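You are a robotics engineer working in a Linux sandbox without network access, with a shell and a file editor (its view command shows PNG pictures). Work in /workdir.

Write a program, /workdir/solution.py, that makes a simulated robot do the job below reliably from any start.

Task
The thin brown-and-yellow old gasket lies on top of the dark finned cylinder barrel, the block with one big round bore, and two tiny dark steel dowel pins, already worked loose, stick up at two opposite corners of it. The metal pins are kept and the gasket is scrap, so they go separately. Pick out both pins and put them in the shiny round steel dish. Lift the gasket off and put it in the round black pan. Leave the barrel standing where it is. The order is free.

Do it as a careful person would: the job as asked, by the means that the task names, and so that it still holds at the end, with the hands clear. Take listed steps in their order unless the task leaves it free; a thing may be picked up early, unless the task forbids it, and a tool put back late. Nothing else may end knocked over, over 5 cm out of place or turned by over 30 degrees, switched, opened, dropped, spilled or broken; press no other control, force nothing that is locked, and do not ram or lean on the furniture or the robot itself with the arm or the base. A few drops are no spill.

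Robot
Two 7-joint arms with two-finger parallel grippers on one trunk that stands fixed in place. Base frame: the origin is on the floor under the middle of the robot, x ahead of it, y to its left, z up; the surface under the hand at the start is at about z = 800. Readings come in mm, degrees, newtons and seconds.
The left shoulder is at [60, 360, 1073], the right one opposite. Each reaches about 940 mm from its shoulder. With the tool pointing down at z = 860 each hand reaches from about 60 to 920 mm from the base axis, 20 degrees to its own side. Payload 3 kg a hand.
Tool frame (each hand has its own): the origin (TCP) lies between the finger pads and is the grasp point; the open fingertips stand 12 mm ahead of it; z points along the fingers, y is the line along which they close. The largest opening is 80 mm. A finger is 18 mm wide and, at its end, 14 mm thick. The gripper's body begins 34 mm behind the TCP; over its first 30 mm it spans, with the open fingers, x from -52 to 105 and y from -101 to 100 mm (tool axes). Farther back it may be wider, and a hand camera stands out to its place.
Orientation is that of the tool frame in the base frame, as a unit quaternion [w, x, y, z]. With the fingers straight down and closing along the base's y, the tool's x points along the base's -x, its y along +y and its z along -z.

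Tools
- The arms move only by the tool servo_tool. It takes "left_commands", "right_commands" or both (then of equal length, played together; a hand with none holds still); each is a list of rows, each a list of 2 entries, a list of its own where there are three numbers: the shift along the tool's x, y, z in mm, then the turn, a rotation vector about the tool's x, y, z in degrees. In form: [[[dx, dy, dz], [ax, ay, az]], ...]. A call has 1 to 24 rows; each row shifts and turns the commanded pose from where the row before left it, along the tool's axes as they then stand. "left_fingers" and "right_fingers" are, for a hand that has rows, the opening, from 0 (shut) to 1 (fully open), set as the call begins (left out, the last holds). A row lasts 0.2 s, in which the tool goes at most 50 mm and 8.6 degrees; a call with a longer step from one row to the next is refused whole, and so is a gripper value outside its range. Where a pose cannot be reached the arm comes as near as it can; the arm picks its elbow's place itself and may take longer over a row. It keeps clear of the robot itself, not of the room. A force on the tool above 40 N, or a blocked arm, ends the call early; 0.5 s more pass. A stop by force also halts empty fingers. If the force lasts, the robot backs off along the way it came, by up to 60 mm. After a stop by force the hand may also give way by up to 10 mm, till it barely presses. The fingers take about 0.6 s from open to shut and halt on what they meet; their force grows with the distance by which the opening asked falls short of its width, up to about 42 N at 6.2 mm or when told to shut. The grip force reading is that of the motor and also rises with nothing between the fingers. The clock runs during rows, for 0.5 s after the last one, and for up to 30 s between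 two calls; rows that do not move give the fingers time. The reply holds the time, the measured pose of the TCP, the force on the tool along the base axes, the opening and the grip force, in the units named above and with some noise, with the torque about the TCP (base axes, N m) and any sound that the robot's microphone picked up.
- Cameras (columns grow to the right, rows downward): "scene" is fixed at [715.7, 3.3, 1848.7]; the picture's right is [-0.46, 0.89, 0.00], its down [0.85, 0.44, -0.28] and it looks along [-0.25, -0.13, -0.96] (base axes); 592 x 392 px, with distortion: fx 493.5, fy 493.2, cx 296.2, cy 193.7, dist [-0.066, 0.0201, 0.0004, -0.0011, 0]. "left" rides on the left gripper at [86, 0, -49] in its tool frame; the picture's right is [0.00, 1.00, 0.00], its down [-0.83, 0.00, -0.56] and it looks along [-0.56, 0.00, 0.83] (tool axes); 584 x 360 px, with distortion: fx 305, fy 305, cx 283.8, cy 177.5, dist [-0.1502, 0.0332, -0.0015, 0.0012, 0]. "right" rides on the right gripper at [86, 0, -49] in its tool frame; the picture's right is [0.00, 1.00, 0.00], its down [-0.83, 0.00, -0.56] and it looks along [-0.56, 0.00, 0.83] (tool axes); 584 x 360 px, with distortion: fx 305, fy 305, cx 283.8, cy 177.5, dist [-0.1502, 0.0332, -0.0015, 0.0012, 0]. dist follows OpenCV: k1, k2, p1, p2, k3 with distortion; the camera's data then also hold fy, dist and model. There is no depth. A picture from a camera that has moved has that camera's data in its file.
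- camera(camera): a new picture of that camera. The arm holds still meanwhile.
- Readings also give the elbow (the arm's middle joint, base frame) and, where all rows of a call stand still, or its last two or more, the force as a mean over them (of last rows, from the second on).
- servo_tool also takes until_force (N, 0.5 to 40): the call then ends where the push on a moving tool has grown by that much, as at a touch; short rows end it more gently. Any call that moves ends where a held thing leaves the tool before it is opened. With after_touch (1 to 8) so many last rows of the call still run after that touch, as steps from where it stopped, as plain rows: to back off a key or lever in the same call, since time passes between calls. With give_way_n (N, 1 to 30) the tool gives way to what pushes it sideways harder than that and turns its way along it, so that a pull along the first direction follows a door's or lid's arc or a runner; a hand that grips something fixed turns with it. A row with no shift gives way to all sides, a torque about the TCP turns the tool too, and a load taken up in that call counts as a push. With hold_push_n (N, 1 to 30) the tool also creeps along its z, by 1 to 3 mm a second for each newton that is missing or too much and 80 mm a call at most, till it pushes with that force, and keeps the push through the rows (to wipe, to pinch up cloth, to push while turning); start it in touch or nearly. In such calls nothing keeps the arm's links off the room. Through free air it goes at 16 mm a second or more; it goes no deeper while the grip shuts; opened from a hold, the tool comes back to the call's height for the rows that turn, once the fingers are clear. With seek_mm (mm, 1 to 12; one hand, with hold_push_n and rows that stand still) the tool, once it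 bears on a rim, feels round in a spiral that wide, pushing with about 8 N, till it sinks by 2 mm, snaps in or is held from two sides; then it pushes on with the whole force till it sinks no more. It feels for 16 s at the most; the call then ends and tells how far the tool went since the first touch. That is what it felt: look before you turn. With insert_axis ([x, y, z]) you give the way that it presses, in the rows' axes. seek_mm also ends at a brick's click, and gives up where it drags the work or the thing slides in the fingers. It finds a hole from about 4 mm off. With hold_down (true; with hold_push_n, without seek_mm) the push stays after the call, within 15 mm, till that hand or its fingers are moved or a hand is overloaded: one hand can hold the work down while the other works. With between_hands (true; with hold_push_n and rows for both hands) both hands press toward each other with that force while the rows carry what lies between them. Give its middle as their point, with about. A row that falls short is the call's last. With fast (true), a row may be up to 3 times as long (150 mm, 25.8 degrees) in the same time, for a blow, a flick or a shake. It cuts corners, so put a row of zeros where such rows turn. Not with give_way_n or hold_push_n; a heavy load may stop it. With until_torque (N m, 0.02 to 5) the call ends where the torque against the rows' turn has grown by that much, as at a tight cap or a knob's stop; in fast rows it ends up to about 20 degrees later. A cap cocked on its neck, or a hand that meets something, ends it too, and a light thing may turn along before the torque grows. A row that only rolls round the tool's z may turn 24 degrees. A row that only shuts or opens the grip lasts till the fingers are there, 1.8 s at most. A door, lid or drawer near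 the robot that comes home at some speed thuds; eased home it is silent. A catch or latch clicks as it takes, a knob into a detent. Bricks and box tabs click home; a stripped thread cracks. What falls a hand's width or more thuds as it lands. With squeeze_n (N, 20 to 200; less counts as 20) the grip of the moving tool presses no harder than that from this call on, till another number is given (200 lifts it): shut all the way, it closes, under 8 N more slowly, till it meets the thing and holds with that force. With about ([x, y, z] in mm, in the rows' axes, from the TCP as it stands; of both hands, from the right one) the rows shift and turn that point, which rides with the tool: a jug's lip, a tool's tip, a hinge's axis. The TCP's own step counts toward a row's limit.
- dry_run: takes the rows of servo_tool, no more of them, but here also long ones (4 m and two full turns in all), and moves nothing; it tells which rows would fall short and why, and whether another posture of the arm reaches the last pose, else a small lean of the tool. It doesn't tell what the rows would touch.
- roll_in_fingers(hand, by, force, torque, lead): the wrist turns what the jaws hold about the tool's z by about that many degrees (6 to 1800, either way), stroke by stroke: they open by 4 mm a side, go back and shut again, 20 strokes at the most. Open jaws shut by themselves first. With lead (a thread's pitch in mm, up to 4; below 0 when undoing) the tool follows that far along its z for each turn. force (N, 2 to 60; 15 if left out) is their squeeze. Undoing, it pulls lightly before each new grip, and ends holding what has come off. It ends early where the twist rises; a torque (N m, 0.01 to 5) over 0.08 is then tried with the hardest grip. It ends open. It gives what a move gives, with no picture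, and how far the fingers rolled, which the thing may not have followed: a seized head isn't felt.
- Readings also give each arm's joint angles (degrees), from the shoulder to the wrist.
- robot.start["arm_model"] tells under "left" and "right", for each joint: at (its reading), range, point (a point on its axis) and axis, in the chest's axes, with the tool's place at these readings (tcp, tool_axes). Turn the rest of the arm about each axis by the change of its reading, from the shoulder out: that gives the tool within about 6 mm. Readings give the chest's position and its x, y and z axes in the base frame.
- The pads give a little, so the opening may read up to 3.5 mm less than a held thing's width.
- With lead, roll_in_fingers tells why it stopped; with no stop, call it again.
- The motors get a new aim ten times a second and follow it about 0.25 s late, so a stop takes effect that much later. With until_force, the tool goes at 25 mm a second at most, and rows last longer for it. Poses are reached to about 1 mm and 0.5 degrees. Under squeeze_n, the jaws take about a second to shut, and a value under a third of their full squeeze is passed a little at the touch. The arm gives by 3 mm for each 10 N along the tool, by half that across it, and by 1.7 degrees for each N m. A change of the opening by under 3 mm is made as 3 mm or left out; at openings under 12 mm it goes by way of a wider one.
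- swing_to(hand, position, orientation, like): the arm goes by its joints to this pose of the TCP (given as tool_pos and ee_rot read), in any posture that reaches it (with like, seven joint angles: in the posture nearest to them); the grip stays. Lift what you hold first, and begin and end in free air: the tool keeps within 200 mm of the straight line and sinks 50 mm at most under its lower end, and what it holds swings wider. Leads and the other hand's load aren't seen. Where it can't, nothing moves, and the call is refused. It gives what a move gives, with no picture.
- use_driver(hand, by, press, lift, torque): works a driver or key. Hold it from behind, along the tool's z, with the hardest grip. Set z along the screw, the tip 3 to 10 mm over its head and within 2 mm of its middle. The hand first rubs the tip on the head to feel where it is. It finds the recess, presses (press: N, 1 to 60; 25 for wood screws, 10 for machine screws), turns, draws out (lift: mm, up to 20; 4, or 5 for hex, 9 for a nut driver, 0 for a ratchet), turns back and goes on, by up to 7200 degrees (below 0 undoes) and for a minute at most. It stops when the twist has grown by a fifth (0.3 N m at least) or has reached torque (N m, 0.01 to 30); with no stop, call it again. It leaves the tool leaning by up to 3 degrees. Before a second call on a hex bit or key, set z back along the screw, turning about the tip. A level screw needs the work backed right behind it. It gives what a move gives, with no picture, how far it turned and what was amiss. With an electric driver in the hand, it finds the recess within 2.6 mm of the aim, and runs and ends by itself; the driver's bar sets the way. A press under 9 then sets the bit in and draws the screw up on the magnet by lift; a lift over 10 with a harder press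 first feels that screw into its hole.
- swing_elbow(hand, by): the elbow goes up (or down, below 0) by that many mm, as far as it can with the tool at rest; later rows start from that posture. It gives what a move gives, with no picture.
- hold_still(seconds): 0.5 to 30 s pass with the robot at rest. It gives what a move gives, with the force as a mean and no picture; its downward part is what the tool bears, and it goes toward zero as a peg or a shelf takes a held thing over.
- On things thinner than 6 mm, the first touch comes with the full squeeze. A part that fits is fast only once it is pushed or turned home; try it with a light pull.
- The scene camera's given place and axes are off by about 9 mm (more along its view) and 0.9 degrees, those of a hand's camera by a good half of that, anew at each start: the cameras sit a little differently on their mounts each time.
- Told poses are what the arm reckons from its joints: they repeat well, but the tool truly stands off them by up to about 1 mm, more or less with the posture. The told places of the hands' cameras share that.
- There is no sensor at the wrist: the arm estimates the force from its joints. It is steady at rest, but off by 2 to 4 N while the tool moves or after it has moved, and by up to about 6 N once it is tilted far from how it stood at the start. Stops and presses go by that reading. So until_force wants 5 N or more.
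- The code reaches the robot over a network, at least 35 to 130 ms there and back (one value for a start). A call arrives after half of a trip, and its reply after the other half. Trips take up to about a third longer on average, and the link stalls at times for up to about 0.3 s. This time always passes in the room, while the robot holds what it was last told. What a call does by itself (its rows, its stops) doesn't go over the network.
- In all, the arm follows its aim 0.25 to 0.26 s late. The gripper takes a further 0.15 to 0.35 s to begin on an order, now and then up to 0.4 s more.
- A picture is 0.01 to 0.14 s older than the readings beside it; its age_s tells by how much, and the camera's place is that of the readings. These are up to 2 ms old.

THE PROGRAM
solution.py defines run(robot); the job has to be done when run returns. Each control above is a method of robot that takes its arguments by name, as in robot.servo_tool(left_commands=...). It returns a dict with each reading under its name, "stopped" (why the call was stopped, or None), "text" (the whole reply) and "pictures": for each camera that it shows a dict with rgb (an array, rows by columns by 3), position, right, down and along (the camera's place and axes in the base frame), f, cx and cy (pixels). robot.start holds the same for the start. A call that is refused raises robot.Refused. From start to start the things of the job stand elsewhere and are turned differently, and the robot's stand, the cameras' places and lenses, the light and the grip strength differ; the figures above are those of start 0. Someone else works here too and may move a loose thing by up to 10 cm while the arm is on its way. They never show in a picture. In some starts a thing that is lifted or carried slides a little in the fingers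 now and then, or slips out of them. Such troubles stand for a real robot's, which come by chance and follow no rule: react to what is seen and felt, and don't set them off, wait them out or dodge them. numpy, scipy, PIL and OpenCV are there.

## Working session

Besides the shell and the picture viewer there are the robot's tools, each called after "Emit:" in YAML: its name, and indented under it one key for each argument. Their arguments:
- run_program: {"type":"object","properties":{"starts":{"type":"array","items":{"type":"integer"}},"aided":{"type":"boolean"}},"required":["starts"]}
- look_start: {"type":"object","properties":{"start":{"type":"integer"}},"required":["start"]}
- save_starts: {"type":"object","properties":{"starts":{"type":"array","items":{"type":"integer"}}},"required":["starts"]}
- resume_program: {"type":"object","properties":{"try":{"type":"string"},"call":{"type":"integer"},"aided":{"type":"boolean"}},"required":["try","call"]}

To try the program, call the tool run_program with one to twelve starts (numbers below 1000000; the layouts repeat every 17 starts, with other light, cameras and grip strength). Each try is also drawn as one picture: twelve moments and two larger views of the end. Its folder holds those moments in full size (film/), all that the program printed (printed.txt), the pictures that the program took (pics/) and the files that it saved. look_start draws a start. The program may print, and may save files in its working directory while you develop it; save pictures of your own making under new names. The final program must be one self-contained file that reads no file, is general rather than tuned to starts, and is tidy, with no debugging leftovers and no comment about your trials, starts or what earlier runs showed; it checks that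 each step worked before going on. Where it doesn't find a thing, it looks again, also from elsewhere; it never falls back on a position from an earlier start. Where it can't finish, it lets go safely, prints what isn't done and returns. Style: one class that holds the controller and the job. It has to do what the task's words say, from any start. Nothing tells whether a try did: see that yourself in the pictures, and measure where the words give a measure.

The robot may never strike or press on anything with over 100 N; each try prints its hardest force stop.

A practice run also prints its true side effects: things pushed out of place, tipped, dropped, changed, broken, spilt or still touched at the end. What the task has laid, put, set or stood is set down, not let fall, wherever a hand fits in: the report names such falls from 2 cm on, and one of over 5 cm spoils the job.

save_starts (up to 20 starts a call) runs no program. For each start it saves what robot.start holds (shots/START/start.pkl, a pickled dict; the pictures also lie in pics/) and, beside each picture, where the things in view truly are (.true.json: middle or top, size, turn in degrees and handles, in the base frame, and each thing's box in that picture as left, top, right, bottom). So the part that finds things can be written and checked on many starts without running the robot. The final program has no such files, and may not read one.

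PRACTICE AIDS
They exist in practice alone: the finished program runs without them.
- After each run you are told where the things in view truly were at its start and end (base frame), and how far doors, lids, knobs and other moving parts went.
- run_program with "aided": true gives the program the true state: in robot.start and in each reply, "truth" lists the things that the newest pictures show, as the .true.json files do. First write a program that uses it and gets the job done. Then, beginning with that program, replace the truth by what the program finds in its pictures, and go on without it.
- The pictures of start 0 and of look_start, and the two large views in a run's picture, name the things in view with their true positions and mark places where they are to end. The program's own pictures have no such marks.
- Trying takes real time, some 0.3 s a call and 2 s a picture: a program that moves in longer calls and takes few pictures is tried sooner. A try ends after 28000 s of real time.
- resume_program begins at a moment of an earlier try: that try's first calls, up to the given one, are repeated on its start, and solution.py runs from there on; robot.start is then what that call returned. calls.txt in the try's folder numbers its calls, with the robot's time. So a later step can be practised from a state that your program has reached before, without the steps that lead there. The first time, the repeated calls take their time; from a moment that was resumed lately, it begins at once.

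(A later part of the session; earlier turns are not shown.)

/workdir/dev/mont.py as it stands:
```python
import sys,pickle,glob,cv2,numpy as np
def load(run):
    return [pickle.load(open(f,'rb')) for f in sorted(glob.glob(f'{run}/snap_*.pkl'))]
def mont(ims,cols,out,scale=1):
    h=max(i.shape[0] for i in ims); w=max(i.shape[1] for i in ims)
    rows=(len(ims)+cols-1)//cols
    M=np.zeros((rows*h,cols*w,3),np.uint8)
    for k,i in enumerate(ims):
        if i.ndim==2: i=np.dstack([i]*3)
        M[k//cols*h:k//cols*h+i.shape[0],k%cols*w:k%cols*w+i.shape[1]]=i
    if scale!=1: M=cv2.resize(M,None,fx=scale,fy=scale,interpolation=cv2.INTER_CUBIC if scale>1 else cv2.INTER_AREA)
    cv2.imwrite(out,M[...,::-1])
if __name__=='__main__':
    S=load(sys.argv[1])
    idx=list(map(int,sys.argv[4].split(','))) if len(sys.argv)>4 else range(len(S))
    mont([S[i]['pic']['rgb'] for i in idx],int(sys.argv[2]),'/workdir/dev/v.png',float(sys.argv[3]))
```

```bash
cd /workdir; ls; ls src dev runs 2>/dev/null | head -120; cat src/a_head.py; cat src/c_vision.py; cat src/c_w_pins.py
```

```text
dev
pics
runs
shots
solution.py
src
start0
dev:
base.py
e1.py
e10.py
e11.py
e12.py
e2.py
e3.py
e4.py
e5.py
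e6.py
e7.py
e8.py
e9.py
fused.npy
geo.py
gm.py
k2.py
k3.py
kin.py
m0.npy
m0.png
m12.png
m16.png
m4.png
m8.png
mont.py
mounts.pkl
rows.pkl
t1.py
t2.py
t3.py
truth.py
v.png
v1.py
v2.py
v3.py
v4.py
vt.py

runs:
002_start0
003_start0
004_start0
005_start0
006_start0
006_start3
006_start4
007_start0
008_start0
009_start0
010_start1
010_start15
010_start2
010_start5
010_start6
010_start7
011_start10
011_start11
011_start12
011_start13
011_start14
011_start16
011_start2
011_start3
011_start5
011_start6
011_start8
011_start9
012_start2
013_start13
014_start13
015_start0
015_start10
015_start13
015_start15
015_start2
015_start3
015_start4
015_start7

src:
a_head.py
c_vision.py
c_w_pins.py
"""Takes two dowel pins and a gasket off a cylinder barrel: pins to the steel dish, gasket to the black pan.

Lengths are in mm and angles in degrees, in the base frame unless said otherwise. The gasket's own
frame has its origin in the middle of the bore and its first axis toward the chain tunnel; a pose of
the gasket is (x, y, z of its upper face, turn).
"""
import cv2
import numpy as np
from scipy.ndimage import gaussian_filter1d, maximum_filter
from scipy.optimize import least_squares
from scipy.signal import fftconvolve
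from scipy.spatial.transform import Rotation

TABLE = 800.0
BARREL_HEIGHT = 88.0
BARREL_BOX = ((-45.5, -56.0), (59.5, 52.0))
PIN_RADIUS, PIN_LENGTH = 4.0, 14.0
# Radius of the rim, its height, radius of the floor, its height.
VESSELS = {"dish": (74.5, 41.0, 63.0, 14.0), "pan": (74.5, 53.0, 60.0, 4.0)}

# The gasket's silver ring and its yellow beads: round ones as (u, v, radius), the others as lines.
RING_RADIUS = 26.4
ROUND_BEADS = ((24, 26.5, 5.2), (24, -26.5, 5.2), (-24, 26.5, 5.2), (-24, -26.5, 5.2), (22, -41.1, 7))
LINE_BEADS = (
    ((13, -45.6), (10.3, -41.3), (8.4, -35.7), (1.6, -31.8), (-9.5, -31.4), (-18.4, -32.3), (-25, -34.7),
     (-30, -34.2), (-33, -31.7), (-35, -27.4), (-34.8, -23.3), (-33.2, -18.4), (-30.9, -15.2), (-29.4, -6.4),
     (-29.3, 6.5), (-30.2, 14.5), (-33.5, 20.7), (-34.5, 26.6), (-33.7, 30.4), (-30.5, 33.6), (-25.2, 34),
     (-14.5, 31.6), (1.5, 31.2), (10.4, 32.2), (27.4, 38.1), (37.4, 39.1), (49.4, 39)),
    ((57.3, 14.4), (58.5, 9.6), (62.6, 6.7), (64.1, 4), (64.4, -0.9), (62.6, -4.4), (59, -7.7), (57.2, -13)),
    ((50, -36), (38.3, -36.1), (34.5, -34.7), (33.1, -32), (33, 31.1), (34, 33.9), (36.6, 35.6), (50, 36)),
)
GASKET_MIDDLE, GASKET_RADIUS = np.array([11.5, -1.5]), 57.0

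CAMERA_AT = np.array([86.0, 0.0, -49.0])
CAMERA_ALONG = np.array([-0.5623, 0.0, 0.8269])
FINGER_TIP = 12.7
UP = np.array([0.0, 0.0, 1.0])

    # ------------------------------------------------------------------ pictures

    @staticmethod
    def prepare(picture, camera):
        """Adds a picture's grey and yellow channels and its camera's nominal axes."""
        rgb = picture["rgb"].astype(np.float32)
        left, _, right = np.linalg.svd(np.array([picture["right"], picture["down"], picture["along"]]).T)
        balanced = rgb * (rgb.mean() / rgb.mean((0, 1)))
        return dict(picture, camera=camera, axes=left @ right, grey=rgb.mean(2),
                    yellow=balanced[..., :2].mean(2) - balanced[..., 2])

    def camera_pose(self, picture, mount=None):
        mount = self.mount[picture["camera"]] if mount is None else mount
        axes = picture["axes"]
        return picture["position"] + axes @ mount[:3], axes @ Rotation.from_rotvec(mount[3:], degrees=True).as_matrix()

    def project(self, picture, points):
        """The pixels of points, and which of them the picture shows clear of the fingers."""
        origin, axes = self.camera_pose(picture)
        local = (points - origin) @ axes
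        depth = np.maximum(local[..., 2], 1.0)
        x, y = local[..., 0] / depth, local[..., 1] / depth
        k1, k2, p1, p2, k3 = picture["dist"]
        r2 = np.minimum(x * x + y * y, 4.0)
        gain = 1 + r2 * (k1 + r2 * (k2 + r2 * k3))
        column = picture["f"] * (x * gain + 2 * p1 * x * y + p2 * (r2 + 2 * x * x)) + picture["cx"]
        row = picture["fy"] * (y * gain + p1 * (r2 + 2 * y * y) + 2 * p2 * x * y) + picture["cy"]
        rows, columns = picture["grey"].shape
        shown = (r2 < 2.5) & (column > 1) & (column < columns - 2) & (row > 1) & (row < rows - 2)
        if picture["camera"] != "scene":
            shown &= y < 0.29
        return column.astype(np.float32), row.astype(np.float32), shown

    def sample(self, picture, channel, points):
        """A channel's values at a two-dimensional array of points, and which of them are shown."""
        column, row, shown = self.project(picture, points)
        return cv2.remap(picture[channel], column, row, cv2.INTER_LINEAR, borderMode=cv2.BORDER_REPLICATE), shown

    @staticmethod
    def grid(middle, z, half, step):
        """A level square of points; rows run along x and columns along y."""
        offsets = np.arange(-half, half + step / 2, step)
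        x, y = np.meshgrid(middle[0] + offsets, middle[1] + offsets, indexing="ij")
        return np.stack([x, y, np.full_like(x, z)], -1)

    @staticmethod
    def edge_field(grey, shown, blur=1.0, floor=0.02):
        """Each pixel's edge as a complex number: twice its direction, and up to 1 for its clearness."""
        smooth = np.log(cv2.GaussianBlur(grey, (0, 0), blur) + 15)
        along_x, along_y = np.gradient(smooth)
        return (along_x + 1j * along_y) ** 2 / (along_x ** 2 + along_y ** 2 + floor ** 2) * shown

    @staticmethod
    def peaks(score, spacing, least, count):
        """The indices of the highest local maxima, the best first."""
        found = np.argwhere((score == maximum_filter(score, spacing)) & (score > least))
        return sorted(map(tuple, found), key=lambda index: -score[index])[:count]

    def circles(self, picture, middle, z, half, radius, step, count):
        """The likeliest level circles of that radius at the height z, as (middle, support)."""
        points = self.grid(middle, z, half + radius, step)
        grey, shown = self.sample(picture, "grey", points)
        offsets = self.grid((0, 0), 0, step * np.ceil(radius / step + 4), step)
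        offsets = offsets[..., 0] + 1j * offsets[..., 1]
        ring = np.exp(-0.5 * ((np.abs(offsets) - radius) / (1.3 * step)) ** 2)
        ring /= ring.sum()
        support = fftconvolve(self.edge_field(grey, shown), ring * np.exp(-2j * np.angle(offsets)), "same").real
        seen = fftconvolve(shown.astype(float), ring, "same")
        support = support / np.maximum(seen, 0.6) * (np.abs(points - points.mean((0, 1))).max(2) <= half)
        return [(points[index], support[index]) for index in self.peaks(support, 9, 0.15, count)]

    # ------------------------------------------------------------------ finding the gasket

    @staticmethod
    def gasket_marks():
        """Points along the ring and the beads, their normals, and which of them are the ring's."""
        points, normals = [], []
        for u, v, radius in ((0, 0, RING_RADIUS),) + ROUND_BEADS:
            angles = np.linspace(0, 2 * np.pi, int(2.5 * radius), endpoint=False)
            normals.append(np.column_stack([np.cos(angles), np.sin(angles)]))
            points.append((u, v) + radius * normals[-1])
        for line in LINE_BEADS:
            for start, end in zip(np.array(line[:-1]), np.array(line[1:])):
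                length = np.linalg.norm(end - start)
                count = max(1, round(length / 2.5))
                points.append(start + np.outer((np.arange(count) + 0.5) / count, end - start))
                normals.append(np.tile([end[1] - start[1], start[0] - end[0]], (count, 1)) / length)
        return np.vstack(points), np.vstack(normals), np.arange(sum(map(len, points))) < len(points[0])

    @staticmethod
    def from_gasket(pose, uv):
        uv = np.asarray(uv, float)
        cos, sin = np.cos(np.radians(pose[3])), np.sin(np.radians(pose[3]))
        u, v = uv[..., 0], uv[..., 1]
        return np.stack([pose[0] + cos * u - sin * v, pose[1] + sin * u + cos * v, pose[2] + 0 * u], -1)

    @staticmethod
    def to_gasket(pose, points):
        cos, sin = np.cos(np.radians(pose[3])), np.sin(np.radians(pose[3]))
        return (np.asarray(points)[..., :2] - pose[:2]) @ np.array([[cos, -sin], [sin, cos]])

    def trace_gasket(self, picture, pose, reach):
        """Seeks each mark across its line. Gives the marks found, their rays and their offsets."""
        offsets = np.arange(-reach - 3, reach + 3.01, 0.1)
        across = self.from_gasket(pose, self.marks[:, None] + offsets[:, None] * self.normals[:, None])
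        yellow, shown = self.sample(picture, "yellow", across)
        grey, _ = self.sample(picture, "grey", across)
        ridges = np.where(self.on_ring[:, None], -gaussian_filter1d(grey, 11, order=2) * 11 ** 2,
                          -gaussian_filter1d(yellow, 6, order=2) * 6 ** 2)[:, 30:-30]
        best, strength = ridges.argmax(1), ridges.max(1)
        usual = np.where(self.on_ring, np.median(strength[self.on_ring]), np.median(strength[~self.on_ring]))
        found = np.flatnonzero(shown.all(1) & (best > 0) & (best < ridges.shape[1] - 1) & (strength > 0.4 * usual))
        origin, axes = self.camera_pose(picture)
        return found, (across[found, best[found] + 30] - origin) @ axes, offsets[best[found] + 30]

    def misfit(self, picture, trace, pose, mount=None):
        """How far the traced rays pass beside the marks of a gasket at this pose."""
        found, rays, _ = trace
        origin, axes = self.camera_pose(picture, mount)
        rays = rays @ axes.T
        hits = origin + rays * ((pose[2] - origin[2]) / rays[:, 2:])
        return ((self.to_gasket(pose, hits) - self.marks[found]) * self.normals[found]).sum(1)

    def fit_gasket(self, picture, pose, z, slack):
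        """Refines a rough pose. Gives it, the share of the marks that fit, and their trace."""
        for reach in (2.5, 1.5, 1.5):
            trace = self.trace_gasket(picture, pose, reach)
            if len(trace[0]) < 40:
                return pose, 0.0, trace
            misfit = lambda p: self.misfit(picture, trace, p)
            pose = least_squares(lambda p: np.append(misfit(p), 0.3 * (p[2] - z) / (slack + 0.01)), pose,
                                 loss="soft_l1", f_scale=0.3).x
        return pose, np.sum(np.abs(misfit(pose)) < 0.6) / len(self.marks), trace

    def find_gasket(self, picture, middle, z, half, slack=0.0):
        """The best fit of a gasket that lies level within slack of the height z: (pose, share, trace)."""
        best = (None, 0.0, None)
        origin, _ = self.camera_pose(picture)
        turns = np.arange(-180, 180, 2.0)
        beads = np.array([self.from_gasket((0, 0, 0, turn), self.marks[~self.on_ring]) for turn in turns])
        ridges = dict(picture, yellow=np.clip(picture["yellow"] - cv2.GaussianBlur(picture["yellow"], (0, 0), 3), -4, 4))
        for circle, _ in self.circles(picture, middle, z, half, RING_RADIUS, 1.0 if half < 200 else 1.5, 4):
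            centres = [circle + shift + rise * (origin - circle) / (origin[2] - z)
                       for shift in self.grid((0, 0), 0, 1.5, 1.5).reshape(-1, 3)
                       for rise in np.unique(slack * np.linspace(-1, 1, 7))]
            scores = np.array([np.mean(np.prod(self.sample(ridges, "yellow", centre + beads), 0), 1) for centre in centres])
            centre, turn = np.unravel_index(scores.argmax(), scores.shape)
            best = max(best, self.fit_gasket(picture, np.append(centres[centre], turns[turn]), z, slack), key=lambda fit: fit[1])
            if best[1] > 0.65:
                break
        return best

    def calibrate(self, pictures, fits):
        """Corrects one camera's mount by its several views of the gasket, and gives the gasket's pose.

        Each view may be off by itself, as the arm's reckoning is. Also gives the worst view's share of
        fitting marks, which is low where the gasket moved between the views.
        """
        camera, traces = pictures[0]["camera"], [fit[2] for fit in fits]
        spread = np.concatenate([[3.5, 3.5, 7, 0.35, 0.35, 0.35], np.tile([0.4, 0.4, 0.4, 0.1], len(fits))])
        guess = np.concatenate([fits[0][0], self.mount[camera], np.zeros(4 * len(fits))])

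        def errors(p):
            misfits = np.concatenate([self.misfit(picture, trace, p[:4] + own, p[4:10])
                                      for picture, trace, own in zip(pictures, traces, p[10:].reshape(-1, 4))])
            return np.append(2 * misfits / (1 + (misfits / 0.3) ** 2) ** 0.35, p[4:] / spread)

        for _ in range(2):
            guess = least_squares(errors, guess).x
            self.mount[camera] = guess[4:10]
            traces = [self.trace_gasket(picture, guess[:4], 2.0) for picture in pictures]
        return guess[:4], min(np.sum(np.abs(trace[2]) < 1.2) / len(self.marks) for trace in traces)

    # ------------------------------------------------------------------ finding vessels and pins

    def find_vessel(self, picture, name, middle, half):
        """The middle of the dish's or the pan's rim, or None."""
        rim, height, floor, floor_height = VESSELS[name]
        angles = np.linspace(0, 2 * np.pi, 72, endpoint=False)
        spokes = np.stack([np.cos(angles), np.sin(angles), 0 * angles], -1)
        best, best_support = None, 0.8 if name == "dish" else 1.0
        for centre, support in self.circles(picture, middle, TABLE + height, half, rim, 2.0, 5):
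            inside, inside_shown = self.sample(picture, "grey", centre + np.arange(5, 71, 3.0)[:, None, None] * spokes)
            outside, outside_shown = self.sample(picture, "grey", centre + np.arange(85, 125, 4.0)[:, None, None] * spokes)
            if inside_shown.mean() < 0.3 or outside_shown.mean() < 0.1:
                continue
            dark, light = np.percentile(inside[inside_shown], (30, 70)) / np.median(outside[outside_shown])
            support += sum(found[1] for found in self.circles(picture, centre, TABLE + floor_height, 6, floor, 1.5, 1))
            if support > best_support and (dark > 0.7 if name == "dish" else dark < 0.35 and light < 0.65):
                best, best_support = centre, support
        if best is None:
            return None
        finer = self.circles(picture, best, best[2], 4, rim, 1.0, 1)
        return finer[0][0] if finer else best

    def standing_scores(self, picture, points, step):
        """How much each point looks like a pin's upper end: a dark hole in a ring that is lighter all round."""
        grey, shown = self.sample(picture, "grey", points)
        grey = np.log(grey + 10)
        hole = cv2.GaussianBlur(grey, (0, 0), 1.2 / step)
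        ring = cv2.GaussianBlur(cv2.dilate(grey, np.ones((3, 3))), (0, 0), 0.5 / step)
        shifts = np.round(3.5 / step * np.exp(2j * np.pi * np.arange(12) / 12))
        rises = np.sort([np.roll(ring, (int(shift.real), int(shift.imag)), (0, 1)) for shift in shifts], 0) - hole
        return np.where(shown, np.arcsinh(rises[1] / 0.25), np.nan)

    def lying_scores(self, picture, points, step, turns):
        """For each turn, how much each point looks like a lying pin: stripes that stop at two ends."""
        grey, shown = self.sample(picture, "grey", points)
        field = self.edge_field(grey, shown, 1.0, 0.03)
        offsets = self.grid((0, 0), 0, 16, step)
        scores = []
        for turn in turns:
            along, across = np.abs(self.to_gasket(np.array([0, 0, 0, turn]), offsets)).transpose(2, 0, 1)
            lengthwise = -(field * np.exp(-2j * np.radians(turn))).real
            body, ends = (along < 6) & (across < 4.5), (np.abs(along - 7) < 1.1) & (across < 3)
            beyond, beside = (np.abs(along - 12) < 3) & (across < 4.5), (along < 6) & (np.abs(across - 8) < 2)
            mean = lambda image, zone: cv2.filter2D(image.astype(np.float32), -1, zone / zone.sum())
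            scores.append(mean(lengthwise, body) - 0.5 * mean(lengthwise, ends)
                          - 0.6 * mean(np.maximum(lengthwise, 0), beyond) - 0.4 * mean(np.maximum(lengthwise, 0), beside))
        return np.where(shown, np.array(scores) / 0.35, np.nan)

    def find_pins(self, pictures, middle, z, half):
        """Pins on a surface at the height z, as (score, foot, turn): the turn is None where one stands.

        A score of 1 is a clear pin. It counts the mean and the worst of the views that show the place.
        """
        def agreed(scores):
            scores = np.ma.masked_invalid(scores)
            enough = scores.count(0) >= min(2, len(pictures))
            return np.where(enough, ((scores.mean(0) + scores.min(0)) / 2).filled(0), 0)

        step, turns = 0.5, np.arange(0, 180, 15)
        feet = self.grid(middle, z, half + 16, step)
        standing = agreed([self.standing_scores(picture, feet + PIN_LENGTH * UP, step) for picture in pictures])
        lying = agreed([self.lying_scores(picture, feet + PIN_RADIUS * UP, step, turns) for picture in pictures])
        score = np.maximum(standing, lying.max(0)) * (np.abs(feet - feet.mean((0, 1))).max(2) <= half)
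        return [(score[index], feet[index], None if standing[index] >= score[index] else turns[lying[(slice(None),) + index].argmax()])
                for index in self.peaks(score, int(17 / step), 0.3, 8)]
```

```bash
cd /workdir; cat dev/base.py; cat dev/e9.py; cat dev/vt.py; cat dev/kin.py
```

```text
import numpy as np, cv2, pickle, time
from scipy.spatial.transform import Rotation as Rot

def down(yaw=0.0, pitch=0.0, roll=0.0):
    """tool pointing down; yaw about base z; pitch about tool y; roll about tool x"""
    R0 = np.diag([-1.0, 1.0, -1.0])
    return Rot.from_euler('z', yaw, degrees=True).as_matrix() @ R0 @ Rot.from_euler('y', pitch, degrees=True).as_matrix() @ Rot.from_euler('x', roll, degrees=True).as_matrix()

def quat(R):
    x, y, z, w = Rot.from_matrix(R).as_quat()
    return [float(w), float(x), float(y), float(z)]

class Dev:
    def __init__(s, robot):
        s.r = robot; s.last = robot.start; s.n = 0; s.log = []
    def pose(s, h):
        w, x, y, z = s.last[h + '_ee_rot']
        return np.array(s.last[h + '_tool_pos'], float), Rot.from_quat([x, y, z, w]).as_matrix()
    def rows(s, p, R, p1, R1, step=45, turn=8):
        rv = Rot.from_matrix(R.T @ R1).as_rotvec()
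        n = int(max(1, np.ceil(np.linalg.norm(p1 - p) / step), np.ceil(np.degrees(np.linalg.norm(rv)) / turn)))
        out = []
        for i in range(n):
            Ri = R @ Rot.from_rotvec(rv * i / n).as_matrix()
            out.append([(Ri.T @ (p1 - p) / n).tolist(), np.degrees(rv / n).tolist()])
        return out
    def servo(s, h, rows, fingers=None, **kw):
        if fingers is not None: kw[h + '_fingers'] = fingers
        kw[h + '_commands'] = rows
        s.last = s.r.servo_tool(**kw)
        return s.last
    def go(s, h, p1, R1=None, fingers=None, step=45, turn=8, **kw):
        p, R = s.pose(h)
        p1 = np.array(p1, float)
        if R1 is None: R1 = R
        rows = s.rows(p, R, p1, R1, step, turn)
        for i in range(0, len(rows), 24):
            o = s.servo(h, rows[i:i + 24], fingers, **kw)
            if o['stopped']: break
        p, R = s.pose(h)
        print('go', h, p1.round(1), 'err', (p - p1).round(1), 'rot %.2f' % np.degrees(Rot.from_matrix(R.T @ R1).magnitude()), 'F', o[h + '_contact_force'], 'w', o[h + '_grip_width'], o[h+'_gripper_force'], o['stopped'], 't', o['t'], list(o.get('pictures', {})))
        return o
    def grip(s, h, w, n=4, **kw):
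        o = s.servo(h, [[[0, 0, 0], [0, 0, 0]]] * n, w / 80, **kw)
        print('grip', h, w, '->', o[h + '_grip_width'], o[h + '_gripper_force'], 'F', o[h + '_contact_force'], o[h + '_tool_pos'], o['stopped'])
        return o
    def snap(s, c, tag=''):
        o = s.r.camera(camera=c)
        pic = o['pictures'][c]
        rec = {k: v for k, v in o.items() if k != 'pictures'}
        rec['pic'] = pic; rec['cam'] = c; rec['tag'] = tag
        pickle.dump(rec, open('snap_%03d.pkl' % s.n, 'wb'))
        s.n += 1
        return o
    def things(s, o=None):
        o = o or s.r.start
        T = {}
        t = o['truth']
        if isinstance(t, dict): t = t.get('things', t)
        for u in t: T.setdefault(u['name'], []).append(u)
        return T
    def look_pose(s, target, dist, yaw, pitch):
        R = down(yaw, pitch)
        cam = np.array(target, float) - dist * (R @ np.array([-0.5623, 0, 0.8269]))
        return cam - R @ np.array([86, 0, -49.0]), R

def side(psi, th, up=1):
    """fingers point along heading psi, th degrees below level; they close in the upright plane"""
    a, t = np.radians(psi), np.radians(th)
    z = np.array([np.cos(t) * np.cos(a), np.cos(t) * np.sin(a), -np.sin(t)])
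    y = up * np.array([np.sin(t) * np.cos(a), np.sin(t) * np.sin(a), np.cos(t)])
    return np.column_stack([np.cross(y, z), y, z])
def show(o, names=('gasket', 'barrel')):
    for t in o['truth']:
        if any(n in t['name'] for n in names): print('   ', t['name'], t['centre'], t['yaw'], t['tilt'], t['foot_top_z'], t['size'])
class D2(Dev):
    def __init__(s, robot):
        Dev.__init__(s, robot); s.T = {}; s.seen = {}; s.upd(robot.start)
    def upd(s, o):
        for k, v in s.things(o).items():
            if k == 'dowel pin':
                key = sorted((t['centre'], t['tilt']) for t in v)
            else: key = (v[0].get('centre'), v[0].get('yaw'), v[0].get('tilt'))
            s.T[k] = v
            if s.seen.get(k) != key and any(n in k for n in ('gasket', 'barrel', 'pin', 'dish', 'pan')): print('   *', k, key)
            s.seen[k] = key
        return o
    def servo(s, *a, **k): return s.upd(Dev.servo(s, *a, **k))
    def snap(s, *a): return s.upd(Dev.snap(s, *a))
    def C(s, n): return np.array(s.T[n][0]['centre'])
    def look(s, h, tgt, dist, yaw, pitch, tag):
        p, R = s.look_pose(tgt, dist, yaw, pitch)
        s.go(h, p, R); s.servo(h, [[[0,0,0],[0,0,0]]]); return s.snap(h, tag)
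def run(robot):
    d = D2(robot); C = d.C
    for h, sg in (('left', 1), ('right', -1)):
        d.go(h, [580, sg * 270, 1160], down(0, 26))
    for h in ('left', 'right'): d.snap(h, 'survey')
    d.go('left', [420, 470, 1150], down(-20))
    h = 'right'
    for dist, yaw, pitch in ((230, 30, 15), (150, 0, 0), (150, 90, 25), (150, 45, 0)):
        d.look(h, C('old head gasket'), dist, yaw, pitch, 'cal')
    for k in range(2):
        g = C('old head gasket')
        pin = g + [(0, -24, 7), (-30, 36, 7)][k]
        R = down(45)
        d.go(h, [pin[0], pin[1], 950], R, fingers=26/80)
        d.snap(h, 'overpin')
        pin = min([np.array(t['centre']) for t in d.T['dowel pin']], key=lambda p: np.linalg.norm(p - pin))
        d.go(h, [pin[0], pin[1], 914], R)
        d.go(h, [pin[0], pin[1], 904], R, step=5)
        d.grip(h, 0, 4, squeeze_n=20)
        d.go(h, [pin[0], pin[1], 925], R, step=5)
        dish = C('steel parts dish')
        R = down(10)
        def lost():
            if d.last[h + '_grip_width'] > 4: return False
            print('LOST PIN')
            p = d.pose(h)[0]
            d.go(h, [p[0], p[1], 960], R, fingers=1)
            d.look(h, [p[0], p[1], 800], 260, 10, 25, 'lost')
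            for q in d.T['dowel pin']:
                if q['centre'][2] < 880: 
                    d.look(h, q['centre'], 230, 10, 25, 'lost'); d.look(h, q['centre'], 200, 60, 10, 'lost')
            return True
        if lost(): continue
        d.go(h, [dish[0], dish[1], 930], R, step=25)
        if lost(): continue
        d.snap(h, 'dishheld')
        dish = C('steel parts dish')
        d.go(h, [dish[0] + 20*(2*k-1), dish[1], 925], R, step=25)
        if lost(): continue
        d.go(h, [dish[0] + 20*(2*k-1), dish[1], 835], R, step=25)
        if lost(): continue
        o = d.go(h, [dish[0] + 20*(2*k-1), dish[1], 820], R, step=2, until_force=5)
        d.grip(h, 26, 3)
        d.go(h, [dish[0] + 20*(2*k-1), dish[1], 930], R, step=25)
        d.snap(h, 'dishpins')
        d.go(h, [dish[0], dish[1], 960], R, step=25)
    d.look(h, C('steel parts dish'), 220, 10, 20, 'dishpins')
    d.go(h, [420, -470, 1150], down(20))
    h = 'left'
    d.look(h, C('drain pan'), 260, -20, 20, 'pan')
    for dist, yaw, pitch in ((230, -30, 15), (150, -70, 25), (150, -45, 0), (150, 0, 0)):
        d.look(h, C('old head gasket'), dist, yaw, pitch, 'cal')
    R = down(0)
    b = C('cylinder barrel') + [-10, 2, 45]
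    g = C('old head gasket')
    for k in range(4):
        need = g[0] - 15 - (b[0] - 31)
        if need < 2.5: break
        c = g + [-15 + 24, 6, 0]
        d.go(h, c + [0, 0, 18], R, fingers=40/80)
        o = d.go(h, c + [0, 0, 8], R, step=1.5, until_force=5)
        n = min(20, int(np.ceil(need / 1.5)))
        o = d.servo(h, [[[0,0,0],[0,0,0]]]*4+[[[need / n,0,0],[0,0,0]]]*n, hold_push_n=9)
        print('drag', need, o['left_tool_pos'], o['left_contact_force'], o['stopped'])
        d.snap(h, 'pressing')
        p, _ = d.pose(h)
        d.go(h, p + [0,0,55], R, step=15)
        d.snap(h, 'dragged')
        g = C('old head gasket')
    edge = g + [-50.5, 31, -0.5]
    PSI, TH, DEP, UP = 0, 30, 20, 2.5
    if np.linalg.norm(C('steel parts dish')[:2] - edge[:2] + [100, 0]) < 140: PSI = -28
    d.go(h, edge + [-40, 20, 100], down(-90))
    R = side(PSI, TH)
    f = np.array([np.cos(np.radians(PSI)), np.sin(np.radians(PSI)), 0])
    w0 = 17 * np.tan(np.radians(TH)) + 1
    tip = edge + DEP * f + [0, 0, 0.5 + UP]
    tcp = tip - 12.5 * R[:, 2] - w0 / 2 * R[:, 1]
    d.go(h, tcp - 30 * f + [0, 0, 50], R, fingers=30/80)
    d.go(h, tcp - 25 * f, R, step=15)
    d.go(h, tcp, R, step=4, until_force=6)
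    d.snap(h, 'inserted')
    d.grip(h, 0, 3, squeeze_n=20)
    d.go(h, tcp + [0, 0, 70], R, step=5)
    d.snap(h, 'held')
    pan = C('drain pan')
    R = side(PSI, 54)
    d.go(h, d.pose(h)[0] + [0, 0, 40], R, step=20)
    far = np.array([pan[0], pan[1], 805.]) + 48 * f
    tcp = far - 96 * R[:, 2] + (26 if PSI == 0 else 5) * R[:, 0]
    d.go(h, [tcp[0], tcp[1], 1000], R, step=20)
    d.snap(h, 'overpan')
    d.go(h, tcp + [0, 0, 15], R, step=20)
    d.go(h, tcp + [0, 0, 1], R, step=2, until_force=5)
    for w in (40, 80): d.grip(h, w, 2)
    d.go(h, tcp - 15 * R[:, 2], R, step=3)
    d.go(h, tcp - 15 * R[:, 2] + [0, 0, 120], R, step=15)
    d.look(h, C('drain pan'), 220, -60, 20, 'panend')
import sys,glob,time,pickle,os; sys.path.insert(0,'/workdir/dev')
from mont import load,mont
src=open('/workdir/src/a_head.py').read()+'''
class Job:
    def __init__(self):
        self.mount={c:np.zeros(6) for c in ('left','right','scene')}
        self.marks,self.normals,self.on_ring=self.gasket_marks()
        self.table=TABLE
'''+''.join(open(f).read() for f in sorted(glob.glob('/workdir/src/c_*.py')))
exec(compile(src,'src','exec'))
def things(s,name):
    t=s['truth']; t=t.get('things',t) if isinstance(t,dict) else t
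    return [u for u in t if name in u['name']]
def gtruth(s):
    t=things(s,'gasket')
    if not t: return None
    t=t[0]; a=t['yaw']+90
    p=Job.from_gasket([*t['centre'],a],[-14.6,5.4]); return np.r_[p[:2],t['foot_top_z'][1],a]
RUNS=sorted(glob.glob('/workdir/runs/011_*'))+['/workdir/runs/010_start%d'%k for k in (1,7,15)]
np.set_printoptions(precision=1,suppress=True,linewidth=200)
import sys; sys.path.insert(0,'/workdir/dev')
import numpy as np,pickle
from scipy.spatial.transform import Rotation as Rot
from base import down,side
D=pickle.load(open('/workdir/shots/0/start.pkl','rb'))
def rod(a,t):
    K=np.array([[0,-a[2],a[1]],[a[2],0,-a[0]],[-a[1],a[0],0]]); return np.eye(3)+np.sin(t)*K+(1-np.cos(t))*K@K
class Arm:
    def __init__(s,h):
        m=D['arm_model'][h]; s.at=np.radians(m['at']); s.rg=np.radians(m['range']); s.P=np.array(m['point'])+[0,0,1073]; s.A=np.array(m['axis']); s.A/=np.linalg.norm(s.A,axis=1)[:,None]
        s.tcp=np.array(m['tcp'])+[0,0,1073]; s.T=np.array(m['tool_axes']).T
    def fk(s,q):
        R=np.eye(3); t=np.zeros(3); P=[];A=[]
        for i in range(7):
            P.append(R@s.P[i]+t); A.append(R@s.A[i])
            Ri=rod(s.A[i],q[i]-s.at[i]); t=t+R@(s.P[i]-Ri@s.P[i]); R=R@Ri
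        return R@s.tcp+t,R@s.T,np.array(P),np.array(A)
    def ik(s,p,R,q):
        mid=s.rg.mean(1)
        for it in range(150):
            x,Q,P,A=s.fk(q)
            e=np.r_[(p-x)/300,Rot.from_matrix(R@Q.T).as_rotvec()]
            J=np.vstack([np.cross(A,x-P).T/300,A.T])
            Ji=J.T@np.linalg.inv(J@J.T+1e-3*np.eye(6))
            g=np.exp(-(q-s.rg[:,0])/.2)-np.exp(-(s.rg[:,1]-q)/.2)
            g=g/max(np.abs(g).max(),.02)*0.08*(it<130)
            dq=Ji@e+(np.eye(7)-Ji@J)@g
            q=np.clip(q+dq*min(1,.3/max(np.abs(dq).max(),1e-9)),s.rg[:,0],s.rg[:,1])
        ok=np.linalg.norm(e)<.003
        return q,(np.degrees(np.minimum(q-s.rg[:,0],s.rg[:,1]-q)).min() if ok else -1),P[3]
if __name__=='__main__':
    L=Arm('left')
    seeds=[np.radians(q) for q in ([-53,-67,106,160,-6,-25,0],[10,-18,9,127,3,70,18],[40,60,-80,140,60,30,-60])]
    def best(p,R): 
        r=max((L.ik(np.array(p,float),R,q) for q in seeds),key=lambda r:r[1]); return r
    for name,th,pts,psis in (('grip',30,[(420,74,893),(470,124,893),(470,-26,893),(570,-76,893),(620,25,893)],(20,0,-20,-40,-60,-80)),('lay',54,[(395,318,883),(444,283,883),(489,176,883),(524,442,883),(595,124,883)],(30,0,-30,-60,-90))):
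        for p in pts:
            print(name,p,[(psi,int(r[1]),int(r[2][1]),int(r[2][2])) for psi in psis for r in [best(p,side(psi,th))]])
```

```bash
cd /workdir; cat dev/mont.py dev/truth.py; python3 - <<'E'
import pickle,json,glob
import numpy as np
D=pickle.load(open('shots/0/start.pkl','rb'))
print(D.keys())
print(D['arm_model'])
print(D['text'][:1500])
for k in range(17):
    T={}
    for f in glob.glob(f'shots/{k}/pics/*.true.json'):
        t=json.load(open(f)); t=t.get('things',t) if isinstance(t,dict) else t
        for u in t: T[u['name']]=u
    print(k,[(n[:12],[int(x) for x in u['centre']]) for n,u in T.items() if 'centre' in u and 'pin' not in n and 'gasket' not in n])
print(T)
E
```

```text
import sys,pickle,glob,cv2,numpy as np
def load(run):
    return [pickle.load(open(f,'rb')) for f in sorted(glob.glob(f'{run}/snap_*.pkl'))]
def mont(ims,cols,out,scale=1):
    h=max(i.shape[0] for i in ims); w=max(i.shape[1] for i in ims)
    rows=(len(ims)+cols-1)//cols
    M=np.zeros((rows*h,cols*w,3),np.uint8)
    for k,i in enumerate(ims):
        if i.ndim==2: i=np.dstack([i]*3)
        M[k//cols*h:k//cols*h+i.shape[0],k%cols*w:k%cols*w+i.shape[1]]=i
    if scale!=1: M=cv2.resize(M,None,fx=scale,fy=scale,interpolation=cv2.INTER_CUBIC if scale>1 else cv2.INTER_AREA)
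    cv2.imwrite(out,M[...,::-1])
if __name__=='__main__':
    S=load(sys.argv[1])
    idx=list(map(int,sys.argv[4].split(','))) if len(sys.argv)>4 else range(len(S))
    mont([S[i]['pic']['rgb'] for i in idx],int(sys.argv[2]),'/workdir/dev/v.png',float(sys.argv[3]))
import json,glob,pickle,sys
import numpy as np
def truth(s):
    out={}
    pins=[]
    for c in ['scene','left','right']:
        d=json.load(open(f'/workdir/shots/{s}/pics/000_{c}.true.json'))
        for t in d['things']:
            if t['name']=='dowel pin':
                if t['centre'] not in [p['centre'] for p in pins]: pins.append(t)
            else: out.setdefault(t['name'],t)
    out['pins']=pins
    return out
if __name__=='__main__':
    for s in map(int,sys.argv[1:]):
        T=truth(s)
        d=pickle.load(open(f'/workdir/shots/{s}/start.pkl','rb'))
        print('---',s,d['left_tool_pos'],d['right_tool_pos'],d['pictures']['scene']['position'],d['pictures']['scene']['f'],d['pictures']['left']['f'],d['pictures']['right']['f'],d['pictures']['left']['rgb'].shape, d['chest position'])
        for k,t in T.items():
            for u in (t if k=='pins' else [t]):
                print('  ',u['name'],u['centre'],u['size'],u['yaw'],u['tilt'],u['foot_top_z'])
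dict_keys(['stopped', 'text', 't', 'left_tool_pos', 'left_ee_rot', 'left_contact_force', 'left_torque', 'left_grip_width', 'left_gripper_force', 'left_joint angles', 'left_elbow', 'right_tool_pos', 'right_ee_rot', 'right_contact_force', 'right_torque', 'right_grip_width', 'right_gripper_force', 'right_joint angles', 'right_elbow', 'chest position', 'chest axes', 'pictures', 'arm_model'])
{'left': {'at': [10.44, -17.86, 8.96, 127.77, 2.92, 69.87, 17.97], 'range': [[-164.0, 164.0], [-99.0, 99.0], [-164.0, 164.0], [6.0, 174.0], [-164.0, 164.0], [-33.0, 179.0], [-209.0, 119.0]], 'point': [[60.0, 360.0, 0.0], [60.0, 360.0, 0.0], [-35.3, 377.6, 300.8], [38.7, 350.9, 325.8], [407.3, 226.9, 271.3], [407.3, 226.9, 271.3], [491.1, 199.7, 164.3]], 'axis': [[0.0, 0.0, -1.0], [0.1812, 0.9834, 0.0], [0.3016, -0.0556, -0.9518], [0.3248, 0.9446, 0.0478], [-0.8933, 0.2898, 0.3435], [0.3086, 0.9512, -0.0001], [-0.0006, 0.0003, 1.0]], 'slides': [False, False, False, False, False, False, False], 'tcp': [491.2, 199.6, 64.3], 'tool_axes': [[-1.0, 0.0, -0.0006], [0.0, 1.0, -0.0003], [0.0006, -0.0003, -1.0]]}, 'right': {'at': [9.29, -10.69, 6.57, 130.62, 1.42, 60.08, 15.03], 'range': [[-164.0, 164.0], [-99.0, 99.0], [-164.0, 164.0], [6.0, 174.0], [-164.0, 164.0], [-33.0, 179.0], [-209.0, 119.0]], 'point': [[60.0, -360.0, 0.0], [60.0, -360.0, 0.0], [2.2, -369.5, 310.5], [80.1, -347.1, 325.7], [440.6, -248.2, 205.2], [440.6, -248.2, 205.2], [525.4, -225.3, 98.1]], 'axis': [[0.0, 0.0, 1.0], [-0.1615, 0.9869, 0.0], [-0.183, -0.03, 0.9826], [-0.2714, 0.9622, -0.0212], [0.8364, 0.2248, -0.4999], [-0.2595, 0.9658, 0.0003], [-0.0013, -0.0001, -1.0]], 'slides': [False, False, False, False, False, False, False], 'tcp': [525.3, -225.3, -1.9], 'tool_axes': [[-1.0, -0.0001, 0.0013], [-0.0001, 1.0, -0.0001],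 [-0.0013, -0.0001, -1.0]]}}
t: 0.0
left_tool_pos: [491.2, 199.6, 1137.1]
left_ee_rot: [0.0, 0.0, 1.0, 0.0]
left_contact_force: [0.0, 0.0, 0.0]
left_torque: [0.0, 0.0, 0.0]
left_grip_width: 80.0
left_gripper_force: 0.0
left_joint angles: [10.4, -17.9, 9.0, 127.8, 2.9, 69.9, 18.0]
left_elbow: [39.2, 350.9, 1398.8]
right_tool_pos: [525.0, -225.4, 1071.0]
right_ee_rot: [-0.001, 0.0, 1.0, 0.0]
right_contact_force: [0.0, 0.0, 0.0]
right_torque: [0.0, 0.0, 0.0]
right_grip_width: 80.0
right_gripper_force: 0.0
right_joint angles: [9.3, -10.7, 6.6, 130.6, 1.4, 60.1, 15.0]
right_elbow: [80.0, -347.0, 1398.9]
chest position: [-0.0, 0.1, 1073.0]
chest axes: [[1.0, -0.0002, 0.0], [0.0002, 1.0, 0.0], [0.0, 0.0, 1.0]]
0 [('steel parts ', [684, -271, 821]), ('drain pan', [493, 160, 826]), ('cylinder bar', [540, -2, 844]), ('petrol bottl', [782, 79, 843])]
1 [('steel parts ', [496, -413, 821]), ('drain pan', [466, 173, 826]), ('air filter b', [734, 438, 843]), ('bottle cap', [897, 138, 843]), ('petrol bottl', [832, 29, 843]), ('cylinder bar', [590, -52, 844]), ('pliers', [920, 320, 808])]
2 [('steel parts ', [764, -143, 821]), ('drain pan', [480, 287, 826]), ('cylinder bar', [540, 98, 844])]
3 [('steel parts ', [517, -349, 821]), ('drain pan', [595, 124, 826]), ('cylinder bar', [690, -52, 844]), ('air filter b', [834, 438, 843])]
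4 [('steel parts ', [602, -268, 821]), ('drain pan', [444, 283, 826]), ('cylinder bar', [490, 48, 844]), ('petrol bottl', [732, 129, 843]), ('bottle cap', [797, 238, 843]), ('air filter b', [634, 538, 843]), ('pliers', [820, 420, 808])]
5 [('steel parts ', [702, -373, 821]), ('drain pan', [464, 414, 826]), ('air filter b', [684, 438, 843]), ('bottle cap', [847, 138, 843]), ('pliers', [870, 320, 808]), ('petrol bottl', [782, 29, 843]), ('pressure pla', [634, 545, 812]), ('cylinder bar', [540, -52, 844]), ('clutch hub', [712, 541, 810]), ('pipe-handled', [796, 505, 813])]
6 [('steel parts ', [867, -371, 821]), ('drain pan', [489, 176, 826]), ('cylinder bar', [690, -2, 844]), ('petrol bottl', [932, 79, 843])]
7 [('steel parts ', [534, -230, 821]), ('drain pan', [471, 220, 826]), ('cylinder bar', [640, -52, 844]), ('air filter b', [784, 438, 843])]
8 [('steel parts ', [671, -324, 821]), ('drain pan', [502, 372, 826]), ('cylinder bar', [590, -2, 844]), ('air filter b', [734, 488, 843])]
9 [('steel parts ', [797, -366, 821]), ('drain pan', [545, 305, 826]), ('cylinder bar', [640, -52, 844])]
10 [('steel parts ', [747, -310, 821]), ('drain pan', [494, 119, 826]), ('cylinder bar', [640, -102, 844]), ('air filter b', [784, 388, 843])]
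11 [('steel parts ', [753, -289, 821]), ('drain pan', [519, 220, 826]), ('cylinder bar', [690, -2, 844])]
12 [('steel parts ', [392, -216, 821]), ('drain pan', [490, 198, 826]), ('cylinder bar', [540, -2, 844]), ('air filter b', [684, 488, 843])]
13 [('steel parts ', [492, -384, 821]), ('drain pan', [395, 318, 826]), ('cylinder bar', [540, 48, 844]), ('petrol bottl', [782, 129, 843]), ('bottle cap', [847, 238, 843])]
14 [('steel parts ', [614, -366, 821]), ('drain pan', [435, 287, 826]), ('cylinder bar', [640, -2, 844])]
15 [('steel parts ', [456, -62, 821]), ('drain pan', [511, 239, 826]), ('cylinder bar', [640, -2, 844])]
16 [('steel parts ', [453, -293, 821]), ('drain pan', [524, 442, 826]), ('cylinder bar', [640, 48, 844]), ('petrol bottl', [882, 129, 843])]
{'dowel pin': {'name': 'dowel pin', 'centre': [615.0, 80.0, 896.0], 'size': [8.0, 8.0, 14.0], 'yaw': -90.0, 'tilt': 0, 'foot_top_z': [889.0, 903.0], 'box': [122, 182, 133, 194]}, 'steel parts dish': {'name': 'steel parts dish', 'centre': [453.0, -293.0, 821.0], 'size': [150.0, 146.0, 42.0], 'yaw': 65.0, 'tilt': 0, 'foot_top_z': [800.0, 842.0]}, 'old head gasket': {'name': 'old head gasket', 'centre': [645.0, 44.0, 889.0], 'size': [92.0, 102.0, 1.0], 'yaw': -90.0, 'tilt': 0, 'foot_top_z': [888.0, 889.0], 'box': [78, 170, 151, 233]}, 'drain pan': {'name': 'drain pan', 'centre': [524.0, 442.0, 826.0], 'size': [152.0, 148.0, 53.0], 'yaw': -13.0, 'tilt': 0, 'foot_top_z': [800.0, 853.0], 'box': [369, 28, 501, 160]}, 'cylinder barrel': {'name': 'cylinder barrel', 'centre': [640.0, 48.0, 844.0], 'size': [108.0, 111.0, 88.0], 'yaw': -90.0, 'tilt': 0, 'foot_top_z': [800.0, 888.0], 'box': [70, 141, 168, 230]}, 'petrol bottle': {'name': 'petrol bottle', 'centre': [882.0, 129.0, 843.0], 'size': [86.0, 86.0, 263.0], 'yaw': 149.0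, 'tilt': 90, 'foot_top_z': [797.0, 889.0], 'box': [128, 237, 269, 321]}}
```

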